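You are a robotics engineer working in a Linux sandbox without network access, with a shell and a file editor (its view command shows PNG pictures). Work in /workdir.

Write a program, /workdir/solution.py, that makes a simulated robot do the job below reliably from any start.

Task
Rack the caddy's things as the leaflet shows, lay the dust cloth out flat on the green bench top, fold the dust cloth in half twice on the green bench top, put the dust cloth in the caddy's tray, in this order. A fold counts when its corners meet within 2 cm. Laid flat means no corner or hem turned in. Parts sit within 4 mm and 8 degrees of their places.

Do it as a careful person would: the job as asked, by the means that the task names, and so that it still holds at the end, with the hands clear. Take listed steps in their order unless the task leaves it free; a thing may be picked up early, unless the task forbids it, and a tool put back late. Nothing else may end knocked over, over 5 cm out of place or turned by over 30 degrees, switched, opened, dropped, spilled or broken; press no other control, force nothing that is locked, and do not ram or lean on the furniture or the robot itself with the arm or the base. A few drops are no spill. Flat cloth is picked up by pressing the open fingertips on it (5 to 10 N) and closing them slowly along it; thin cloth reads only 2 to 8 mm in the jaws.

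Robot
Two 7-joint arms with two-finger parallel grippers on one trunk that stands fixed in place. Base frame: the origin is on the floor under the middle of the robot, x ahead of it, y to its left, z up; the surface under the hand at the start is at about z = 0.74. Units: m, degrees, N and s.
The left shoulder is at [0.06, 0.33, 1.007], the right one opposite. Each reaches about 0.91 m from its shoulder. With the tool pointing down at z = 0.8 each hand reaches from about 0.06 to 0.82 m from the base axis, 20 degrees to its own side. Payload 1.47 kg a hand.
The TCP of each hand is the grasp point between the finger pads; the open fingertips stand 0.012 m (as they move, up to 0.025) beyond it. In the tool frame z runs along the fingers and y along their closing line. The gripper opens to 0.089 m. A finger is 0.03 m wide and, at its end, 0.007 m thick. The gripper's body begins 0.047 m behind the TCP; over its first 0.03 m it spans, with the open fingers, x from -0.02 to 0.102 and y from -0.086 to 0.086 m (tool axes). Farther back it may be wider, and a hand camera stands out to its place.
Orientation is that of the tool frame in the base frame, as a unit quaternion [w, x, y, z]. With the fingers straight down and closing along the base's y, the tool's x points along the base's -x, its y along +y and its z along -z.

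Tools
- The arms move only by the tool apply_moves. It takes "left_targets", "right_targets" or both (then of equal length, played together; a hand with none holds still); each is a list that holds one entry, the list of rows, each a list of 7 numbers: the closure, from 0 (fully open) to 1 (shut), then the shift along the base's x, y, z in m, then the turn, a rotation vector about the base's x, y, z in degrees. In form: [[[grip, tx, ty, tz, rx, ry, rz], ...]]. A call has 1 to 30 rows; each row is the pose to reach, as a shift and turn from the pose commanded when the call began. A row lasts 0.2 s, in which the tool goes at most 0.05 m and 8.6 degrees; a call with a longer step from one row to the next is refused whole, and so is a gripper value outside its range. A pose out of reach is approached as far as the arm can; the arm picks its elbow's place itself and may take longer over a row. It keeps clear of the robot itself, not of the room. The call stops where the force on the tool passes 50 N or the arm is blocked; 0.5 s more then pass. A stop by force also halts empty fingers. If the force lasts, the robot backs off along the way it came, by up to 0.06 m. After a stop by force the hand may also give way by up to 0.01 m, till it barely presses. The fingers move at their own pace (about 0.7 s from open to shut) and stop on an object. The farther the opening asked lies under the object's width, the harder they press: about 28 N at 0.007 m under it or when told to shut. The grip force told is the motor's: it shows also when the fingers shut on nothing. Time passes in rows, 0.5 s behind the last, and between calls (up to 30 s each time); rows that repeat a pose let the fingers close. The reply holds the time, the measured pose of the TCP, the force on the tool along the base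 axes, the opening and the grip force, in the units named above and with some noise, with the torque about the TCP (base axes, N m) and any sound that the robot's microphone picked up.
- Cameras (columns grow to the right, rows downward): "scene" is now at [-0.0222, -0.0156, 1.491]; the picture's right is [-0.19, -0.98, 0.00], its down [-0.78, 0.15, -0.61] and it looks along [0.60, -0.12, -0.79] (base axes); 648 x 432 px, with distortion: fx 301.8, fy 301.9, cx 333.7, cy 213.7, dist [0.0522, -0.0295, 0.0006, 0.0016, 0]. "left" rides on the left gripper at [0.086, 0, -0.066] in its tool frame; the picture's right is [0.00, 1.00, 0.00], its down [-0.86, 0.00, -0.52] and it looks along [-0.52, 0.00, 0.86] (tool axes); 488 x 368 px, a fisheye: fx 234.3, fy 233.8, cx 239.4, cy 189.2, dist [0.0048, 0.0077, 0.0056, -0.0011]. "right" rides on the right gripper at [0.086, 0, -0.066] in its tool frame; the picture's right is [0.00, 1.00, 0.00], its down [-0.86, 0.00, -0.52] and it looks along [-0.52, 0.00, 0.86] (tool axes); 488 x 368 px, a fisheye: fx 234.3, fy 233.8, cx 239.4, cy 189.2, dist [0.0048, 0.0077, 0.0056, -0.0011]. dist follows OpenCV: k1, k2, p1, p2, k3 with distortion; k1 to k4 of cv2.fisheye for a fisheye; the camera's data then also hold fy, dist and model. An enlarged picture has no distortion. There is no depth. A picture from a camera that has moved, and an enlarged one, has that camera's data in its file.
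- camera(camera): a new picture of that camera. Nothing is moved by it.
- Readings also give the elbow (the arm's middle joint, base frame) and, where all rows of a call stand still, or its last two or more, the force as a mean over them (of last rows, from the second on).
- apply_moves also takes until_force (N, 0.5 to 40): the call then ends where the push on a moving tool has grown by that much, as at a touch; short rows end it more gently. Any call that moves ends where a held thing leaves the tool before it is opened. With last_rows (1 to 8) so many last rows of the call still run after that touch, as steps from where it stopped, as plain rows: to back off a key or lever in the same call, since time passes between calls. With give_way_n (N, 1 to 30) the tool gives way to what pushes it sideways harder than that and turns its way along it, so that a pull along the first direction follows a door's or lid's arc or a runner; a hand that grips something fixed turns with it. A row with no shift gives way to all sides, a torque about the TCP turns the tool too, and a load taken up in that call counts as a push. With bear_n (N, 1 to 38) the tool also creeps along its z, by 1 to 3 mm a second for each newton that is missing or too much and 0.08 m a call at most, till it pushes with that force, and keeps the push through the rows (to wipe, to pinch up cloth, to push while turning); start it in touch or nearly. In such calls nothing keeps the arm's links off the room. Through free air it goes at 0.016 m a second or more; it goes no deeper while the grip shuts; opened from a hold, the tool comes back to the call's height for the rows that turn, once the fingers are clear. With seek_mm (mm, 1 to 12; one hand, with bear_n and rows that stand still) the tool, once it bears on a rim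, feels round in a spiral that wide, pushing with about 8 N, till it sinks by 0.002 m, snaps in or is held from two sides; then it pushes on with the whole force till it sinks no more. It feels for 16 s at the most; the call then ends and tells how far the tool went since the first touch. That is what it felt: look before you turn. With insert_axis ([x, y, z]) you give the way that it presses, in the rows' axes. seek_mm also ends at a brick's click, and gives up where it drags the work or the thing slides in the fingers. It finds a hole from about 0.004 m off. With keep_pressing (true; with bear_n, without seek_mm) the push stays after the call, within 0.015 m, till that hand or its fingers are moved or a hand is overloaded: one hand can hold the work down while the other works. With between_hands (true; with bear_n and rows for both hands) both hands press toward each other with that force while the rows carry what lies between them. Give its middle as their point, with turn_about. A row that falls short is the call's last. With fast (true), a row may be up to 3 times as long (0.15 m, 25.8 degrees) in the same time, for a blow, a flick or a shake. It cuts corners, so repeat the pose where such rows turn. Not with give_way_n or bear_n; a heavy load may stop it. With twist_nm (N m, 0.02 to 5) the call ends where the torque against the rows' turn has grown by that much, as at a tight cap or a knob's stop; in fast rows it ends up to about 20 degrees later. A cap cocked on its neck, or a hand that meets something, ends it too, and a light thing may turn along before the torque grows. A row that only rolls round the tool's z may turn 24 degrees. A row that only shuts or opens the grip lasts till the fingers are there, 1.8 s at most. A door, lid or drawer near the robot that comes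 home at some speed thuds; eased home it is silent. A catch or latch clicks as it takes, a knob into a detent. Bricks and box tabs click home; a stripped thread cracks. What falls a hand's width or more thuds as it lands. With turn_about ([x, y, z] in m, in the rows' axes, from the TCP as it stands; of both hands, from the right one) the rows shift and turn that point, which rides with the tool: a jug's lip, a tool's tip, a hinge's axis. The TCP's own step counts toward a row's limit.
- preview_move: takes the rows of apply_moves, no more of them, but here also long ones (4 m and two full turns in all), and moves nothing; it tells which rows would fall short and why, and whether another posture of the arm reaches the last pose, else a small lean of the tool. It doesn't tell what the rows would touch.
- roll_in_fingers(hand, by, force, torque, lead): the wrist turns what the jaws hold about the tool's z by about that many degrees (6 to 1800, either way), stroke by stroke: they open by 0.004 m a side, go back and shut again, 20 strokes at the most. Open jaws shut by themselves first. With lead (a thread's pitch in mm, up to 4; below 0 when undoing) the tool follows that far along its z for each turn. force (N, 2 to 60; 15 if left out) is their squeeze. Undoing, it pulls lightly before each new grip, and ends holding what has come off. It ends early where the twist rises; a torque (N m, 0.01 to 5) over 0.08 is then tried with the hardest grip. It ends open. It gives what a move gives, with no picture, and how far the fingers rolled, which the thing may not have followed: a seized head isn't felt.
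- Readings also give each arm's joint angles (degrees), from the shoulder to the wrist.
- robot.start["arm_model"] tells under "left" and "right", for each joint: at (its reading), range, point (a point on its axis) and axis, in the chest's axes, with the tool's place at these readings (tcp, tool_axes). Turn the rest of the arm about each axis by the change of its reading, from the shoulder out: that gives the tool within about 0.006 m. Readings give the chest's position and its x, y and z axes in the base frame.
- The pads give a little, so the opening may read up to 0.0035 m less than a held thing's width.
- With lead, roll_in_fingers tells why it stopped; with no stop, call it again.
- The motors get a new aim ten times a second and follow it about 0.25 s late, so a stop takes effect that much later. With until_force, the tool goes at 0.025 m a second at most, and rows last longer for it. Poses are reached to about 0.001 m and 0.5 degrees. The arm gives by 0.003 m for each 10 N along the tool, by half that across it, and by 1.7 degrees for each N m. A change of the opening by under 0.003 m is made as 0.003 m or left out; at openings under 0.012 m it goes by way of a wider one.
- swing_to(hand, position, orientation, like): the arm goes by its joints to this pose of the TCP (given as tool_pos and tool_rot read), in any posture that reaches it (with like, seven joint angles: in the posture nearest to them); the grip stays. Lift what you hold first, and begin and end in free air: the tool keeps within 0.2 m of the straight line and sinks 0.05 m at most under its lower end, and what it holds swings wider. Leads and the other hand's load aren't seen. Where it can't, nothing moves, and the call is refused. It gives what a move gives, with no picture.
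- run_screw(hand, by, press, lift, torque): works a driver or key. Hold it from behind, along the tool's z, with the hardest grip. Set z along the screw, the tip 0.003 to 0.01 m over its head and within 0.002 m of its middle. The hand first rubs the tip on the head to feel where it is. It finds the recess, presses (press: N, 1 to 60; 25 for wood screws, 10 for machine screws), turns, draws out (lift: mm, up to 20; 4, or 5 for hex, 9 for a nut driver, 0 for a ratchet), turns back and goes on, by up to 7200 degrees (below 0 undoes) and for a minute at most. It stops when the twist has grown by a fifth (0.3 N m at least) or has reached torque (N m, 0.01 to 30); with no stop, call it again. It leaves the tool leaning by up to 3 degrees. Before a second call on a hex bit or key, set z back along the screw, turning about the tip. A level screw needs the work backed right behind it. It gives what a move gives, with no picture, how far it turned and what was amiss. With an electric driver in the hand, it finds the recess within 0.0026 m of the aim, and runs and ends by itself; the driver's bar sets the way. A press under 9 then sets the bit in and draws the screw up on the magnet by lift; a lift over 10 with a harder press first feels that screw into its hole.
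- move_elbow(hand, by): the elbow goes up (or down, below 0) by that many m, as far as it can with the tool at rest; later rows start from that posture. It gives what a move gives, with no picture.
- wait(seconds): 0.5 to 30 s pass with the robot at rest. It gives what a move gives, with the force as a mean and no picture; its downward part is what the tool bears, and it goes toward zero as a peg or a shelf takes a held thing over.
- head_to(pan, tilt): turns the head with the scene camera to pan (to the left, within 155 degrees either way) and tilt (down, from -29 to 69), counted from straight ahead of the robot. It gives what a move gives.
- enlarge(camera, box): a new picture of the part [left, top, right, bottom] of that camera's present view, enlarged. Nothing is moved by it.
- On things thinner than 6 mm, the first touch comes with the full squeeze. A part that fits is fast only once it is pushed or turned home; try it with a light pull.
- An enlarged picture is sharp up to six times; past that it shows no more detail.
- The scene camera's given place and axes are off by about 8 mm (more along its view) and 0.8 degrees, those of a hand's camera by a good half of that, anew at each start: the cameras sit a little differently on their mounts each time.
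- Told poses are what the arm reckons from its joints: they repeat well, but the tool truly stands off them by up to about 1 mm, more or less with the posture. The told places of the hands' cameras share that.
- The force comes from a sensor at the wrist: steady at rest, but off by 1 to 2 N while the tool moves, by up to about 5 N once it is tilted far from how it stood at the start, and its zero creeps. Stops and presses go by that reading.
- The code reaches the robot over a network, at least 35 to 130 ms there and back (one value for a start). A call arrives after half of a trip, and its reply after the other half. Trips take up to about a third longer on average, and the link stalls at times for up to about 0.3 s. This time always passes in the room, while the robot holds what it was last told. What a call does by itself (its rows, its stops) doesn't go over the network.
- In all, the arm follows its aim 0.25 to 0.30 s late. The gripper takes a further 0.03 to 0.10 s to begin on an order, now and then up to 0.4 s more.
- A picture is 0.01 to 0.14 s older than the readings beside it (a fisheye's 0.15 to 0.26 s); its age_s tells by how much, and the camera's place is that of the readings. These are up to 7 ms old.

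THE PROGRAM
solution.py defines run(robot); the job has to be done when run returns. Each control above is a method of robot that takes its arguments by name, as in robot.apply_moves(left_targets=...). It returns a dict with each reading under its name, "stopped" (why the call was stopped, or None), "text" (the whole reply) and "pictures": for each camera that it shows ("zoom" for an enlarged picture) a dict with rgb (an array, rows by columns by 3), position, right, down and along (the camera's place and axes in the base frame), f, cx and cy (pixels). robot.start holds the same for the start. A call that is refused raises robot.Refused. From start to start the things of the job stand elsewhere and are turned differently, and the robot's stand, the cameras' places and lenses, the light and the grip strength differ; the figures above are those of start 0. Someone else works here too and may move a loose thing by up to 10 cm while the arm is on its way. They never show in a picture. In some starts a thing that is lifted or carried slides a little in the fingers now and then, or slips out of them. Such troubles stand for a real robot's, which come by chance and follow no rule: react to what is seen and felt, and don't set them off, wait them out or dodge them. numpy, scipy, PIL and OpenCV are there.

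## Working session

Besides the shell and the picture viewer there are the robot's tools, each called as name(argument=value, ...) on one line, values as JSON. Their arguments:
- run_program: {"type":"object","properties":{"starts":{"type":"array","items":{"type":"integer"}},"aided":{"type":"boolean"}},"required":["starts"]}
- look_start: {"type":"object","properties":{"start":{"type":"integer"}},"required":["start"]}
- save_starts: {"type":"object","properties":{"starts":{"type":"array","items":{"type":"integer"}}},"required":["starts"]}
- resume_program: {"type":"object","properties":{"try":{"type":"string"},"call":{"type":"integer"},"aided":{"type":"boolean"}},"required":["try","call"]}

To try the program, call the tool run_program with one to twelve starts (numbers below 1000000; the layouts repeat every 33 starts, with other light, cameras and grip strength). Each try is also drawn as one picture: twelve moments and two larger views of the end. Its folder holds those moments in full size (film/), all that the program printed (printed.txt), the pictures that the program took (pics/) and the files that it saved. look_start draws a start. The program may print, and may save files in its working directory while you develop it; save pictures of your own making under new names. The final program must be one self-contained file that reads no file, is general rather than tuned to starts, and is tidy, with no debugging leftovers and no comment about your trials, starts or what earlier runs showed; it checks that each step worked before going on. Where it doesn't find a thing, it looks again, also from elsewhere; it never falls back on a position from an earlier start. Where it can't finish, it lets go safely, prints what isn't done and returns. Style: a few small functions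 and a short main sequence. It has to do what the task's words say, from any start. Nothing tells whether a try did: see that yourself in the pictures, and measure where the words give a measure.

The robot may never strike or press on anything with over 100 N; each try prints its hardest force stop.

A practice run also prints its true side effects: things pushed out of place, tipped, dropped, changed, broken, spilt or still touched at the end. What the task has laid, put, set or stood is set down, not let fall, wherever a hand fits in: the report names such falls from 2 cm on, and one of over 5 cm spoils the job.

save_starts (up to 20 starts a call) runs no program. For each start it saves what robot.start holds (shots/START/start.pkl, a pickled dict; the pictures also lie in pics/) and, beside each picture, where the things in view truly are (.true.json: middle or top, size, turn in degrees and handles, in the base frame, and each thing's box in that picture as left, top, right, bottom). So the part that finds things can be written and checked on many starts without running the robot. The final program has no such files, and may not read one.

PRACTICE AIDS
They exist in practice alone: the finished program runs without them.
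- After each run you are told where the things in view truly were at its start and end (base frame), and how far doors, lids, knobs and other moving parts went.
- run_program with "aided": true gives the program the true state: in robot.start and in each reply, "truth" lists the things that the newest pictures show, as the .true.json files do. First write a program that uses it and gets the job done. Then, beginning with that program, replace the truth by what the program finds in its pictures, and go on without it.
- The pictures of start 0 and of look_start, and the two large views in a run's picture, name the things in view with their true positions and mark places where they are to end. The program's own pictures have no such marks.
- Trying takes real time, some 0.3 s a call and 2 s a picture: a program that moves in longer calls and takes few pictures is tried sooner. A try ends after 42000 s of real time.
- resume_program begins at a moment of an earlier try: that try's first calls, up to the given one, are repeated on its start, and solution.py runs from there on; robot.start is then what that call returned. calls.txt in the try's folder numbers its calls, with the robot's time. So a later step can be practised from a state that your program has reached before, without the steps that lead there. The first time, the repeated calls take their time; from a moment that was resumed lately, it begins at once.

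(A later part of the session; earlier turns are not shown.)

```bash
cd /workdir; cat dev/src/a_*.py dev/src/b_*.py
```

```text
"""Racks the paint caddy's things, then spreads, folds and stows the dust cloth.

Lengths are in metres and angles in degrees, in the base frame unless said otherwise.
"""
import re
from contextlib import suppress
from dataclasses import dataclass
from typing import NamedTuple

import cv2
import numpy as np
from scipy.ndimage import map_coordinates
from scipy.spatial.transform import Rotation

BENCH_Z = 0.74
OPEN = 0.089
TIP = 0.0245  # from the TCP to the ends of the shut fingers
CAMERA_OFFSET = 0.086  # from the fingers to the hand's camera
SIDE = {"left": 1, "right": -1}
SHOULDER = {"left": np.array([0.06, 0.33, 1.007]), "right": np.array([0.06, -0.33, 1.007])}


class Failed(Exception):
    """A step did not work."""


# ------------------------------------------------------------------ geometry

def unit(angle):
    return np.array([np.cos(np.radians(angle)), np.sin(np.radians(angle))])


def heading(vector):
    return np.degrees(np.arctan2(vector[1], vector[0]))


def wrap(angle, about=0.0, period=360.0):
    return (angle - about + period / 2) % period - period / 2 + about


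def distance(a, b):
    return np.linalg.norm(np.subtract(a, b), axis=-1)


def turned(points, angle):
    return np.asarray(points) @ np.array([unit(angle), unit(angle + 90)])


def placed(points, frame):
    """Points given in a frame (x, y, yaw), in the base frame."""
    return turned(points, frame[2]) + frame[:2]


class Pose(NamedTuple):
    """A hand: its fingertips, the side its camera is on, the way its fingers lean, its opening."""
    x: float
    y: float
    z: float
    yaw: float
    lean_x: float = 0.0
    lean_y: float = 0.0
    width: float = OPEN

    @property
    def xy(self):
        return np.array(self[:2])

    @property
    def rotation(self):
        lean = Rotation.from_rotvec([self.lean_y, -self.lean_x, 0], degrees=True)
        return lean * Rotation.from_euler("xz", [180, self.yaw], degrees=True)

    @property
    def tcp(self):
        return self[:3] - self.rotation.apply([0, 0, TIP])

    def but(self, **changes):
        return self._replace(**changes)

    def moved(self, xy=(0, 0), up=0.0):
        return self.but(x=self.x + xy[0], y=self.y + xy[1], z=self.z + up)

    def leaning(self, lean):
        return self.but(lean_x=self.lean_x + lean[0], lean_y=self.lean_y + lean[1])


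def bearing(hand, xy):
    return heading(xy - SHOULDER[hand][:2])


def reaches(hand, pose):
    """Whether the arm can stretch or fold to this pose without winding up its wrist."""
    axis = pose.rotation.apply([0, 0, 1])
    wrist = pose.tcp - 0.247 * axis - SHOULDER[hand]
    stretch = np.hypot(wrist @ axis, np.linalg.norm(np.cross(wrist, axis)) - 0.076)
    return 0.18 < stretch < 0.635 and abs(wrap(pose.yaw - bearing(hand, pose.xy))) < 168


def in_reach(hand, pose, way=None, headroom=0.0):
    """The pose, leaning outward or inward (or along way) no more than reaching it takes."""
    way = unit(bearing(hand, pose.xy)) if way is None else way
    leans = (pose.leaning(angle * way) for angle in sorted(range(-30, 60, 2), key=abs))
    return next((p for p in leans if reaches(hand, p.moved(up=headroom))), pose.leaning(45 * way))


# -------------------------------------------------------------------- robot

class Rig:
    """The robot, moved by absolute poses, with what is known about its cameras."""

    def __init__(self, robot):
        self.robot = robot
        self.readings = dict(robot.start)
        self.widths = dict.fromkeys(SIDE, OPEN)
        self.mounts = {camera: np.zeros(6) for camera in ("scene", *SIDE)}
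        self.gains = {}

    def call(self, tool, **arguments):
        try:
            reply = getattr(self.robot, tool)(**arguments)
        except self.robot.Refused as refusal:
            raise Failed(f"{tool} was refused: {refusal}") from None
        self.readings.update(reply)
        return reply

    def pose(self, hand):
        rotation = Rotation.from_quat(np.roll(self.readings[hand + "_tool_rot"], -1))
        fingers = rotation.apply([0, 0, 1])
        tip = self.readings[hand + "_tool_pos"] + TIP * fingers
        lean = unit(heading(fingers)) * np.degrees(np.arctan2(np.hypot(*fingers[:2]), -fingers[2]))
        upright = Rotation.from_rotvec([-lean[1], lean[0], 0], degrees=True) * rotation
        yaw = wrap(heading(upright.apply([1, 0, 0])), bearing(hand, tip[:2]))
        return Pose(*tip, yaw, *lean, self.widths[hand])

    def gap(self, hand):
        return self.readings[hand + "_gripper_width"]

    def presses(self, hand):
        return self.readings[hand + "_grip_force"] > 1.5

    def holds(self, hand, width):
        """Whether the jaws press on something about this wide."""
        return self.presses(hand) and 0.6 * width < self.gap(hand) < width + 0.003

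    def empty(self, hand):
        """Whether the fingers have shut on nothing."""
        return self.gap(hand) < 0.0006

    def move(self, paths, step=0.044, turn=8.0, rest=0, roll=False, resumes=12, **options):
        """Leads each hand through its pose or list of poses. Tells whether until_force ended it.

        A hand never turns its camera toward its own shoulder, unless roll asks for the shortest turns.
        """
        keys = np.stack([np.vstack([self.pose(hand), path]) for hand, path in paths.items()], axis=1)
        for k, hand in enumerate(paths):
            yaws = [wrap(key[3], bearing(hand, key[:2])) for key in keys[:, k]]
            keys[:, k, 3] = np.unwrap(yaws, period=360) if roll else yaws
        rows = []
        for a, b in zip(keys, keys[1:]):
            count = max(1, distance(a[:, :3], b[:, :3]).max() / step, distance(a[:, 3:6], b[:, 3:6]).max() / turn)
            rows += list(np.linspace(a, b, int(np.ceil(count)) + 1)[1:])
        rows += [keys[-1]] * rest
        origin = keys[0]
        while rows:
            count = next((n for n, row in enumerate(rows) if n == 30 or abs(row - origin)[:, 3].max() > 160), len(rows))
            stop = self._play(list(paths), origin, rows[:count], options) or ""
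            if "left the tool" in stop and resumes:  # callers check their grip once the move is over
                left = np.array(rows[int(re.search(r"row (\d+)", stop)[1]) - 1:])
                return self.move(dict(zip(paths, left.swapaxes(0, 1))), step, turn, 0, roll, resumes - 1, **options)
            if "as much as was asked" in stop:
                return True
            if stop:
                raise Failed(stop)
            origin, rows = rows[count - 1], rows[count:]
        return False

    def _play(self, hands, origin, rows, options):
        targets = {}
        for k, hand in enumerate(hands):
            start, poses = Pose(*origin[k]), [Pose(*row[k]) for row in rows]
            targets[hand + "_targets"] = [np.array([
                [np.clip(1 - p.width / OPEN, 0, 1), *(p.tcp - start.tcp),
                 *(p.rotation * start.rotation.inv()).as_rotvec(degrees=True)] for p in poses]).tolist()]
            self.widths[hand] = poses[-1].width
        return self.call("apply_moves", **targets, **options)["stopped"]

    def grip(self, hand, width):
        self.move({hand: self.pose(hand).but(width=width)})

    def let_go(self, hand, width, height):
        self.grip(hand, width)
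        pose = self.pose(hand)
        self.move({hand: [pose.moved(up=0.03), in_reach(hand, pose.but(z=max(height, pose.z + 0.04)))]})

    def swing(self, hand, pose, like=None):
        """Goes to the pose by the joints; where the arm finds no way, from higher up and farther out."""
        way = bearing(hand, pose.xy)
        like = like or [-SIDE[hand] * way, 10, 0, 100, 0, 70, SIDE[hand] * wrap(pose.yaw - way)]
        for _ in range(4):
            with suppress(Failed):
                return self.call("swing_to", hand=hand, position=pose.tcp.tolist(), like=[float(a) for a in like],
                                 orientation=np.roll(pose.rotation.as_quat(), 1).tolist())
            self.move({hand: in_reach(hand, self.pose(hand).moved((0, 0.03 * SIDE[hand]), 0.04))})
        raise Failed(f"the {hand} arm found no way")

    def park(self, hand):
        self.swing(hand, Pose(0.22, 0.68 * SIDE[hand], 1.06, 65 * SIDE[hand]))

    def view(self, camera, box=None):
        if box is None:
            picture = self.call("camera", camera=camera)["pictures"][camera]
        else:
            picture = self.call("enlarge", camera=camera, box=box)["pictures"]["zoom"]
        view = View(picture, self.mounts[camera])
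        if camera not in self.gains:
            self.gains[camera] = BENCH_COLOUR / bench_colour(view)
        view.rgb *= self.gains[camera]
        return view


# ------------------------------------------------------------------- vision

BENCH_COLOUR = np.array([105, 120, 85], np.float32)  # all pictures are balanced to this


class View:
    """A picture and its camera. mount is the camera's shift and turn from its told place."""

    def __init__(self, picture, mount):
        self.picture, self.mount = picture, mount
        self.rgb = picture["rgb"].astype(np.float32) + 1
        self.axes = np.array([picture["right"], picture["down"], picture["along"]])
        self.position = np.array(picture["position"])

    def pixels(self, points, mount=None):
        mount = self.mount if mount is None else mount
        local = ((points - self.position) @ self.axes.T - mount[:3]) @ Rotation.from_rotvec(mount[3:]).as_matrix()
        flat = local[..., :2] / np.maximum(local[..., 2:], 1e-3)
        radius = np.linalg.norm(flat, axis=-1, keepdims=True) + 1e-9
        model, k = self.picture.get("model"), self.picture.get("dist")
        if model == "fisheye":
            angle = np.arctan(radius)
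            flat = flat * angle / radius * np.polyval([*k[::-1], 1], angle ** 2)
        elif model == "radial":
            square, skew = np.minimum(radius ** 2, 2.5), np.array([k[3], k[2]])
            flat = flat * (np.polyval([k[4], k[1], k[0], 1], square) + 2 * (flat @ skew)[..., None]) + square * skew
        focus = [self.picture["f"], self.picture.get("fy", self.picture["f"])]
        return flat * focus + [self.picture["cx"], self.picture["cy"]]

    def plan(self, points, z):
        """The colours at these points of a level plane; black outside the picture."""
        pixels = self.pixels(np.dstack([points, np.full(points.shape[:2], z)]))
        return cv2.remap(self.rgb, pixels.astype(np.float32), None, cv2.INTER_LINEAR)


def grid(centre, half, cell):
    """Points of a level rectangle: x along the columns, y along the rows."""
    x, y = (np.arange(-h, h, cell) for h in np.broadcast_to(half, 2))
    return np.dstack(np.meshgrid(x, y)) + centre


def chroma(rgb):
    rgb = np.log(np.maximum(rgb, 1.0))
    return rgb[..., ::2] - rgb[..., 1:2]


def likeness(rgb, colour, spread):
    return np.exp(-0.5 * (distance(chroma(rgb), chroma(np.array(colour, float))) / spread) ** 2)


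def bench_colour(view):
    """The commonest of the greener colours on the plane of the bench."""
    rgb = view.plan(grid((0.7, 0), (0.3, 0.55), 0.008), BENCH_Z).reshape(-1, 3)
    rgb = rgb[rgb.min(axis=1) > 20]
    greenness = -chroma(rgb).max(axis=1)
    return np.median(rgb[greenness > np.percentile(greenness, 98) - 0.09], axis=0)


def side_edges(corners, z, count):
    """Edge samples (x, y, z, inward x, inward y) along a face that lies left of these corners."""
    samples = []
    for a, b in zip(corners, corners[1:]):
        inward = unit(heading(np.subtract(b, a)) + 90)
        samples += [(*point, z, *inward) for point in np.linspace(a, b, count + 2)[1:-1]]
    return np.array(samples)


def box_edges(centre, half, z, count, hole=False):
    corners = centre + np.multiply(half, [(-1, -1), (1, -1), (1, 1), (-1, 1), (-1, -1)])
    return side_edges(corners[::-1] if hole else corners, z, count)


def round_edges(centre, radius, z, count, hole=False):
    outward = unit(np.arange(count) * 360 / count).T
    return np.c_[centre + radius * outward, np.full(count, z), outward if hole else -outward]


def edges_at(edges, frame):
    return np.c_[placed(edges[:, :2], frame), edges[:, 2], turned(edges[:, 3:], frame[2])]


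def match_edges(shade, points, edges, yaws):
    """For each point of a plan: how well a bright face with these edges fits there, and at what yaw."""
    cell = points[0, 1, 0] - points[0, 0, 0]
    slope = np.dstack(np.gradient(cv2.GaussianBlur(shade.astype(np.float32), (0, 0), 1.0))[::-1])
    slope /= np.linalg.norm(slope, axis=2, keepdims=True) + 4
    half = int(distance(edges[:, :2], 0).max() / cell) + 2
    scores = []
    for yaw in yaws:
        samples = edges_at(edges, (0, 0, yaw))
        kernel = np.zeros((2 * half + 1, 2 * half + 1, 2), np.float32)
        np.add.at(kernel, tuple(np.round(samples[:, 1::-1].T / cell).astype(int) + half), samples[:, 3:])
        scores.append(sum(cv2.filter2D(slope[..., i], -1, kernel[..., i], borderType=cv2.BORDER_CONSTANT)
                          for i in range(2)) / len(edges))
    return np.max(scores, axis=0), np.array(yaws)[np.argmax(scores, axis=0)]


def trace_edges(view, shade, edges, mount, span):
    """Seeks the edges within span pixels: which are found, where, their normals, how many are in view."""
    points, inward = edges[:, :3], np.c_[edges[:, 3:], np.zeros(len(edges))]
    pixels = view.pixels(points, mount)
    along = view.pixels(points + 1e-3 * np.cross(inward, [0, 0, 1]), mount) - pixels
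    along /= np.linalg.norm(along, axis=1, keepdims=True) + 1e-9
    across = along[:, ::-1] * [1, -1]
    offsets = np.arange(-span, span + 0.1, 0.5)
    lines = [pixels[:, None] + offsets[:, None] * across[:, None] + s * along[:, None] for s in (-1.5, 0, 1.5)]
    values = map_coordinates(shade, np.array(lines).T[::-1], order=1, cval=-1e4).mean(axis=2).T
    slope = np.gradient(values, 0.5, axis=1)
    peak = slope.argmax(axis=1).clip(1, len(offsets) - 2)
    before, top, after = (slope[np.arange(len(peak)), peak + d] for d in (-1, 0, 1))
    side_hidden = ((view.position - points) * inward).sum(axis=1) > -0.015
    in_view = side_hidden & (values.min(axis=1) > -300)
    found = in_view & (top > 4) & (top >= before) & (top >= after)
    offset = offsets[peak] + 0.25 * (before - after) / np.minimum(before - 2 * top + after, -1e-6)
    return found, (pixels + offset[:, None] * across)[found], across[found], in_view.sum()


def fit_edges(views, shading, edges, frame, spans, mount_play=1e-6):
    """Fits a frame (x, y, yaw) and the camera's mount to the edges; adds the share of them that fit."""
    shades = [cv2.GaussianBlur(shading(view.rgb).astype(np.float32), (0, 0), 0.7) for view in views]
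    guess = state = np.r_[frame, views[0].mount]
    play = np.r_[0.02, 0.02, 10, np.repeat([mount_play, 2 * mount_play], 3)]
    for span in spans:
        traces = [trace_edges(view, shade, edges_at(edges, state), state[3:], span) for view, shade in zip(views, shades)]

        def misses(trial):
            points = edges_at(edges, trial)[:, :3]
            return np.concatenate([((view.pixels(points[found], trial[3:]) - pixels) * normals).sum(axis=1)
                                   for view, (found, pixels, normals, _) in zip(views, traces)])

        slopes = np.array([(misses(state + change) - misses(state)) / 0.01 for change in 0.01 * np.diag(play)]).T
        for tolerance in (span / 2, span / 4, span / 8, span / 8):
            miss = misses(state)
            weighted = slopes.T / (1 + (miss / tolerance) ** 2)
            state = state - play * np.linalg.solve(weighted @ slopes + np.eye(9), weighted @ miss + (state - guess) / play)
    return state[:3], state[3:], np.sum(abs(misses(state)) < 0.8) / max(sum(t[3] for t in traces), len(edges) / 3)
```

```bash
cd /workdir; cat dev/src/c_*.py dev/src/d_*.py
```

```text
# ------------------------------------------------- the caddy and its things
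# The caddy's frame has its origin in the middle of the tray and y toward the rack.

TRAY_Z, RACK_Z, WALL_Z, PIN_Z = 0.746, 0.766, 0.776, 0.811
CADDY_MIDDLE = np.array([0, 0.057])
CADDY_CORNERS = np.array([(-0.118, -0.118), (0.118, -0.118), (0.118, 0.232), (-0.118, 0.232)])
CADDY_EDGES = np.vstack([
    side_edges([(-0.118, 0.115), *CADDY_CORNERS[:2], (0.118, 0.115)], WALL_Z, 20),
    side_edges([(0.118, 0.125), *CADDY_CORNERS[2:], (-0.118, 0.125)], RACK_Z, 16),
    box_edges((0, 0), (0.112, 0.112), WALL_Z, 20, hole=True),
    box_edges((0.03, 0.2033), (0.0285, 0.0135), RACK_Z, 6, hole=True),
    *(round_edges((x, 0.1468), 0.022, RACK_Z, 24, hole=True) for x in (-0.072, 0, 0.072))])
CADDY_WALLS = box_edges((0, 0), (0.115, 0.115), WALL_Z, 21)
CADDY_COLUMNS = np.array([(-0.036, 0.2033, 0.012, PIN_Z), (-0.09, 0.2033, 0.004, PIN_Z), (0.09, 0.2033, 0.004, PIN_Z),
                          *((x, y, 0.003, WALL_Z) for x, y in CADDY_WALLS[:, :2]),  # x, y, radius, top
                          *((x, 0.174, 0.062, RACK_Z) for x in (-0.06, 0, 0.06))])


@dataclass(eq=False)
class Thing:
    name: str
    colour: tuple      # of its top
    edges: np.ndarray  # of its top
    width: float
    height: float
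    squeeze: float     # how far under its width the jaws are asked to close
    place: tuple       # in the caddy's frame
    seat: float        # the height of its foot when racked
    entry: float       # the height at which its foot meets the rack
    round: bool = True

    @property
    def radius(self):
        return self.width / 2 if self.round else 0.029

    def shading(self, rgb):
        return likeness(rgb, self.colour, 0.22) * rgb.sum(axis=-1) * (80 / sum(self.colour))


TAPE = np.vstack([round_edges((0, 0), 0.0234, 0, 36), round_edges((0, 0), 0.0146, 0, 18, hole=True)])
SLEEVE = np.vstack([round_edges((0, 0), 0.0177, 0, 36), round_edges((0, 0), 0.008, 0, 18, hole=True)])
POT, SPONGE = round_edges((0, 0), 0.0204, 0, 36), box_edges((0, 0), (0.024, 0.009), 0, 12)
THINGS = [  # in the leaflet's order
    Thing("yellow tape", (175, 149, 49), TAPE, 0.048, 0.024, 0.005, (-0.036, 0.2033), RACK_Z, PIN_Z),
    Thing("purple tape", (105, 77, 103), TAPE, 0.048, 0.024, 0.005, (-0.036, 0.2033), RACK_Z + 0.024, PIN_Z),
    Thing("sponge", (176, 148, 47), SPONGE, 0.024, 0.075, 0.011, (0.03, 0.2033), TRAY_Z, RACK_Z, round=False),
    Thing("sleeve", (158, 151, 116), SLEEVE, 0.035, 0.1, 0.014, (0.09, 0.2033), RACK_Z, PIN_Z),
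    Thing("sleeve", (158, 151, 116), SLEEVE, 0.035, 0.1, 0.014, (-0.09, 0.2033), RACK_Z, PIN_Z),
    Thing("blue pot", (91, 101, 129), POT, 0.042, 0.056, 0.005, (-0.072, 0.1468), TRAY_Z, RACK_Z),
    Thing("green pot", (83, 119, 63), POT, 0.042, 0.056, 0.005, (0, 0.1468), TRAY_Z, RACK_Z),
    Thing("red pot", (155, 70, 56), POT, 0.042, 0.056, 0.005, (0.072, 0.1468), TRAY_Z, RACK_Z)]


def woodiness(rgb):
    return rgb @ np.array([1, -0.5, -0.3], np.float32)


def search_caddy(view, centre, half):
    """The caddy's rough frame within half of centre."""
    points = grid(centre, np.add(half, 0.25), 0.004)
    score, yaw = match_edges(woodiness(view.plan(points, 0.772)), points, CADDY_EDGES, np.arange(-180, 180, 3))
    best = np.unravel_index(score.argmax(), score.shape)
    return np.r_[points[best], yaw[best]]


def fit_caddy(view, guess):
    """The caddy's frame in this view, or None."""
    frame, _, share = fit_edges([view], woodiness, CADDY_EDGES, guess, (6, 3, 2))
    if share < 0.5:
        frame, _, share = fit_edges([view], woodiness, CADDY_EDGES, search_caddy(view, guess[:2], 0.12), (8, 6, 3, 2))
    return frame if share > 0.4 else None


def find_top(view, thing, z, centre, half, avoid=()):
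    """The frame of the thing's top on the plane z within half of centre, or None."""
    points = grid(centre, half + 0.035, 0.0015)
    edges = thing.edges + [0, 0, z, 0, 0]
    score, yaw = match_edges(thing.shading(view.plan(points, z)), points, edges, range(0, 1 if thing.round else 180, 4))
    score[abs(points - centre).max(axis=2) > half] = 0
    for spot in avoid:
        score[distance(points, spot[:2]) < 0.033] = 0
    best = np.unravel_index(score.argmax(), score.shape)
    frame, _, share = fit_edges([view], thing.shading, edges, np.r_[points[best], yaw[best]], (4, 3, 2))
    return frame if score[best] > 0.45 and share > 0.35 else None


class Survey:
    """The caddy's frame, its racked things and where the loose ones stand, from one view.

    What was racked before counts as racked unless it is seen elsewhere.
    """

    def __init__(self, view, frame, racked_before):
        self.frame, self.loose = frame, {}
        self.racked = [thing for thing in THINGS if self._seated(view, thing)]
        if THINGS[1] in self.racked:  # the purple tape hides the yellow one that bears it
            self.racked = list(dict.fromkeys([THINGS[0], *self.racked]))
        for thing in sorted(THINGS, key=racked_before.__contains__):
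            taken = [*(placed(t.place, frame) for t in (thing, *self.racked, *racked_before)), *self.loose.values()]
            spot = thing not in self.racked and find_top(view, thing, TRAY_Z + thing.height, frame[:2], 0.2, taken)
            if isinstance(spot, np.ndarray):
                self.loose[thing] = spot
        self.seen = len(self.racked) + len(self.loose)
        self.racked += [thing for thing in racked_before if thing not in (*self.racked, *self.loose)]

    def _seated(self, view, thing):
        place = placed(thing.place, self.frame)
        top = find_top(view, thing, thing.seat + thing.height, place, 0.006)
        return top is not None and distance(top[:2], place) < 0.005

    def follow(self, frame):
        """Takes note that the caddy, with all in it, now stands at this frame."""
        turn = frame[2] - self.frame[2]
        self.loose = {thing: np.r_[frame[:2] + turned(spot[:2] - self.frame[:2], turn), spot[2] + turn]
                      for thing, spot in self.loose.items()}
        self.frame = frame

    def obstacles(self, apart_from=(0, 0), by=0.015):
        """Upright columns (x, y, radius, top) that the hand has to miss."""
        columns = np.array([
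            *np.c_[placed(CADDY_COLUMNS[:, :2], self.frame), CADDY_COLUMNS[:, 2:]],
            *((*placed(t.place, self.frame), t.radius, t.seat + t.height) for t in self.racked),
            *((*spot[:2], t.radius, TRAY_Z + t.height) for t, spot in self.loose.items())])
        return columns[distance(columns[:, :2], apart_from) > by]


def overview(frame, yaw):
    return in_reach("right", Pose(*placed((0, 0.04), frame) - 0.016 * unit(yaw), 0.95, yaw))


def find_caddy(rig):
    """The caddy's rough frame, from the head."""
    rig.park("right")
    frame = search_caddy(rig.view("scene"), (0.62, -0.3), (0.25, 0.5))
    rig.swing("right", overview(frame, bearing("right", frame[:2])))
    return frame


def calibrate(rig, guess):
    """Finds how the right camera sits on its mount, from three sides; gives the caddy's frame."""
    views = []
    for turn in (0, -80, 80):
        rig.move({"right": overview(guess, bearing("right", guess[:2]) + turn)}, rest=1)
        views.append(rig.view("right"))
    guess = search_caddy(views[0], guess[:2], 0.12)
    frame, mount, share = fit_edges(views, woodiness, CADDY_EDGES, guess, (10, 6, 4, 3, 2), 0.004)
    if share < 0.5:
        raise Failed("the caddy was not found")
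    rig.mounts["right"] = mount
    return frame


def survey_caddy(rig, guess, racked=()):
    """Looks at the caddy from one side after another, till all its things are accounted for."""
    surveys = []
    for turn in (0, 180, 90, 270):
        yaw = wrap(guess[2], bearing("right", guess[:2]), 180) + turn
        yaw = bearing("right", guess[:2]) + np.clip(wrap(yaw - bearing("right", guess[:2])), -150, 150)
        rig.move({"right": overview(guess, yaw)}, rest=1)
        view = rig.view("right")
        frame = fit_caddy(view, guess)
        guess = find_caddy(rig) if frame is None else frame
        if frame is not None:
            surveys.append(Survey(view, frame, racked))
            racked = surveys[-1].racked
            if surveys[-1].seen == len(THINGS):
                break
    if not surveys:
        raise Failed("the caddy was not found")
    return max(surveys, key=lambda survey: (len(survey.racked) + len(survey.loose), survey.seen))


# ------------------------------------------------- sliding the caddy, racking

GRIP_DEPTH = 0.015  # of the fingertips under a thing's top
HOVER_Z = 0.89
HEADROOM = 0.018  # under a carried thing, which may slide down in the fingers
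NUDGES = 0.0015 * np.array([(0, 0), (1, 0), (-1, 0), (0, 1), (0, -1), (1, 1), (-1, 1), (-1, -1), (1, -1), (2, 0), (-2, 0)])


def gaps(pose, obstacles, load=None):
    """How far each part of the upright hand, and its load, is beside and over each column."""
    jaw = pose.width / 2
    parts = [(0, 0.015, 0.015, jaw + 0.012), (0.02, 0.015, 0.015, jaw + 0.02),  # height over the tips, back, front, side
             (0.04, 0.02, 0.02, jaw + 0.035), (0.071, 0.02, 0.102, 0.086), (0.1, 0.04, 0.11, 0.086)]
    if load:
        parts.append((GRIP_DEPTH - load.height, load.radius, load.radius, load.width / 2))
    rise, back, front, side = np.array(parts).T[..., None]
    x, y = turned(obstacles[:, :2] - pose.xy, -pose.yaw).T
    return np.hypot(x - x.clip(-back, front), y - y.clip(-side, side)) - obstacles[:, 2], pose.z + rise - obstacles[:, 3]


def clearance(pose, obstacles):
    return np.maximum(*gaps(pose, obstacles)).min()


def clearest(pose, turns, obstacles, like):
    """The pose, turned so that the hand has room and then so that its yaw is near like."""
    poses = [pose.but(yaw=wrap(pose.yaw + turn, bearing("right", pose.xy))) for turn in turns]
    return max((p for p in poses if abs(p.yaw - bearing("right", p.xy)) < 168),
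               key=lambda p: min(clearance(p, obstacles), 0.012) - 1e-5 * abs(p.yaw - like))


def wall_hold(survey, shift):
    """A free hold on the tray's wall from which a pull by shift turns the caddy least."""
    def cost(pose):
        arm = pose.xy - placed(CADDY_MIDDLE, survey.frame)
        room = min(clearance(pose, survey.obstacles()[len(CADDY_COLUMNS):]), 0.008)
        out_of_reach = sum(not reaches("right", pose.moved(part * shift, 0.06)) for part in (0, 0.3, 1))
        return abs(arm @ unit(heading(shift) + 90)) - 20 * room + out_of_reach

    walls = [w for w in edges_at(CADDY_WALLS, survey.frame)[(CADDY_WALLS[:, 1] < 0.09) & (abs(CADDY_WALLS[:, :2]).min(axis=1) < 0.09)]]
    return min((Pose(*w[:2], 0.762, heading(w[3:]) + turn, width=0.022) for w in walls for turn in (-90, 90)), key=cost)


def slide_caddy(rig, survey, goal):
    """Slides the caddy, unturned, till its origin is at the goal; gives the survey made there."""
    for _ in range(4):
        shift = goal - survey.frame[:2]
        if distance(shift, 0) < 0.012:
            return survey
        hold = wall_hold(survey, shift)
        rig.move({"right": [in_reach("right", hold.but(z=HOVER_Z + 0.02))]}, rest=1)
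        frame = fit_caddy(rig.view("right"), survey.frame)
        if frame is not None and distance(frame[:2], survey.frame[:2]) < 0.004:
            rig.move({"right": [hold.moved(up=0.06), hold.moved(up=0.022)]})
            if not rig.move({"right": hold}, until_force=5):
                rig.grip("right", 0)
                if rig.holds("right", 0.008):
                    rig.move({"right": hold.but(width=0).moved(shift)}, step=0.012)
            rig.let_go("right", hold.width, HOVER_Z + 0.02)
        survey = survey_caddy(rig, survey.frame + np.r_[rig.pose("right").xy - hold.xy, 0], survey.racked)
    raise Failed("the caddy could not be slid to its place")


def racking_spot(survey, edge):
    """The nearest spot, nearer or to the right, where the upright hand reaches all over the caddy."""
    places = placed([thing.place for thing in THINGS], survey.frame)
    spots = np.vstack([places, *(spot[:2] for spot in survey.loose.values())])

    def cost(shift):
        too_far = distance(spots + shift, SHOULDER["right"][:2]).max() - 0.685
        overhang = edge - shift[0] - min(placed(CADDY_MIDDLE, survey.frame)[0] - 0.08, places[:, 0].min() + 0.02)
        return distance(shift, 0) + 10 * max(too_far, 0) + 20 * max(overhang, 0)

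    return survey.frame[:2] + min(-grid((0.15, 0.15), 0.15, 0.005).reshape(-1, 2), key=cost)


def free_hold(thing, spot, obstacles, like):
    hold = Pose(*spot[:2], TRAY_Z + thing.height - GRIP_DEPTH, spot[2], width=thing.width + 0.014)
    return clearest(hold, range(0, 360, 5 if thing.round else 180), obstacles, like)


def make_room(rig, thing, hold, obstacles):
    """Draws a hemmed-in tape by its top to a spot nearby where the fingers fit round it."""
    def merit(shift):
        way = np.linspace(hold.xy, hold.xy + shift, 4)[1:, None]
        overlap = thing.radius - np.min(distance(way, obstacles[:, :2]) - obstacles[:, 2])
        room = clearance(free_hold(thing, (*way[-1, 0], 0), obstacles, hold.yaw), obstacles)
        return min(room, 0.006) - max(overlap, 0) - 0.03 * distance(shift, 0)

    shift = max((length * unit(angle) for length in (0.015, 0.03, 0.045) for angle in range(0, 360, 20)), key=merit)
    start = clearest(hold.but(width=0.024).moved(up=GRIP_DEPTH), range(0, 360, 10), obstacles, hold.yaw)
    draw(rig, {"right": start.moved(shift)}, {"right": shift})
    rig.move({"right": rig.pose("right").but(z=HOVER_Z)})


def take(rig, thing, survey):
    """Picks the thing up; tells whether that worked."""
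    spot, top = survey.loose[thing], TRAY_Z + thing.height
    obstacles = survey.obstacles(spot[:2])
    hold = free_hold(thing, spot, obstacles, rig.pose("right").yaw)
    if top < WALL_Z and clearance(hold, obstacles) < 0:
        make_room(rig, thing, hold, obstacles)
        return False
    rig.move({"right": in_reach("right", hold.moved(-CAMERA_OFFSET * unit(hold.yaw)).but(z=HOVER_Z))}, rest=1)
    seen = find_top(rig.view("right"), thing, top, spot[:2], 0.01)
    if seen is None or distance(seen[:2], spot[:2]) > 0.008:
        return False
    hold = hold.but(x=seen[0], y=seen[1], yaw=hold.yaw if thing.round else wrap(seen[2], hold.yaw, 180))
    rig.move({"right": [hold.but(z=HOVER_Z), hold.but(z=top + 0.012)]})
    if not rig.move({"right": hold}, until_force=5):
        rig.grip("right", thing.width - thing.squeeze)
        if rig.holds("right", thing.width):
            return True
    rig.let_go("right", hold.width, HOVER_Z)
    return False


def carry(rig, thing, end, survey):
    """Carries the held thing to over this pose, on the way that lets it stay lowest."""
    start, obstacles = rig.pose("right").moved(up=0.015), survey.obstacles(survey.loose[thing][:2])

    def way(via):
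        poses = [Pose(*p).but(z=start.z) for p in (*np.linspace(start, via, 9), *np.linspace(via, end, 9)[1:])]
        lifts = [np.max(HEADROOM - over, where=beside < 0.006, initial=0) for beside, over in (gaps(p, obstacles, thing) for p in poses)]
        lifts = np.maximum.accumulate([0, *lifts[1:], end.z - start.z])
        return [p.moved(up=lift) for k, p in enumerate(poses) for lift in lifts[k:k + 2]]

    def cost(poses):
        return distance(np.diff(poses, axis=0)[:, :2], 0) @ (np.array(poses)[1:, 2] - start.z + 0.03) ** 3

    vias = [start.but(x=x, y=y, yaw=yaw) for x, y in grid((start.xy + end.xy) / 2, 0.09, 0.0125).reshape(-1, 2)
            for yaw in np.linspace(start.yaw, end.yaw, 3) if reaches("right", Pose(x, y, end.z, yaw))]
    poses = min(map(way, vias), key=cost)
    rig.move({"right": [p for p, q in zip(poses, [None, *poses]) if p != q]}, step=0.025, rest=1)


def insert(rig, thing, seat):
    """Lowers the held thing into its place, feeling round for the hole or pin; tells whether it went in."""
    entry = seat.moved(up=thing.entry - thing.seat)
    rim = entry.z + 0.003
    for nudge in turned(NUDGES, seat.yaw):
        if not rig.holds("right", thing.width):
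            return False
        now = rig.pose("right")
        rig.move({"right": [now.moved(up=0.004), entry.moved(nudge).but(z=min(now.z + 0.004, entry.z + HEADROOM))]})
        if not rig.move({"right": entry.moved(nudge, -0.006)}, step=0.002, until_force=3):
            rig.move({"right": seat.moved(nudge, -0.002)}, until_force=6)
        if rig.pose("right").z < min(rim - 0.0085, seat.z + 0.02):
            return True
        rim = rig.pose("right").z
        if rim > entry.z + 0.005:  # it has slid in the fingers
            break
    return False


def over_place(rig, thing, survey):
    """Carries the held thing to over its place; gives the pose in which it will sit there."""
    for _ in range(3):
        now, place = rig.pose("right"), placed(thing.place, survey.frame)
        seat = Pose(*place, thing.seat + thing.height - GRIP_DEPTH, survey.frame[2], width=thing.width + 0.01)
        seat = clearest(seat, range(0, 360, 5 if thing.round else 180), survey.obstacles(place), now.yaw).but(width=now.width)
        carry(rig, thing, seat.moved(up=thing.entry - thing.seat + HEADROOM), survey)
        frame = fit_caddy(rig.view("right"), survey.frame)
        shift = np.zeros(2) if frame is None else placed(thing.place, frame) - place
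        if distance(shift, 0) < 0.006:
            break
        survey.follow(frame)
    return seat.moved(0.7 * shift)


def put(rig, thing, survey):
    """Sets the held thing down in its place or, failing that, back where it stood; tells whether it went in."""
    grasp = rig.pose("right")
    seated = insert(rig, thing, over_place(rig, thing, survey))
    if not seated and rig.holds("right", thing.width):
        back = grasp.moved(survey.loose[thing][:2] - grasp.xy)
        carry(rig, thing, back.moved(up=HEADROOM), survey)
        rig.move({"right": back.moved(up=-0.012)}, step=0.002, until_force=3)
    rig.let_go("right", thing.width + 0.01, HOVER_Z)
    return seated


def rack_things(rig, survey, edge):
    """Racks the things in the leaflet's order; gives the last survey."""
    for _ in range(3 * len(THINGS)):
        survey = slide_caddy(rig, survey, racking_spot(survey, edge))
        thing = next((thing for thing in THINGS if thing not in survey.racked), None)
        if thing is None:
            return survey
        if thing not in survey.loose:
            raise Failed(f"the {thing.name} was not found")
        seated = take(rig, thing, survey) and put(rig, thing, survey)
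        survey = survey_caddy(rig, survey.frame, survey.racked + [thing] * seated)
    raise Failed("not all things could be racked")
```

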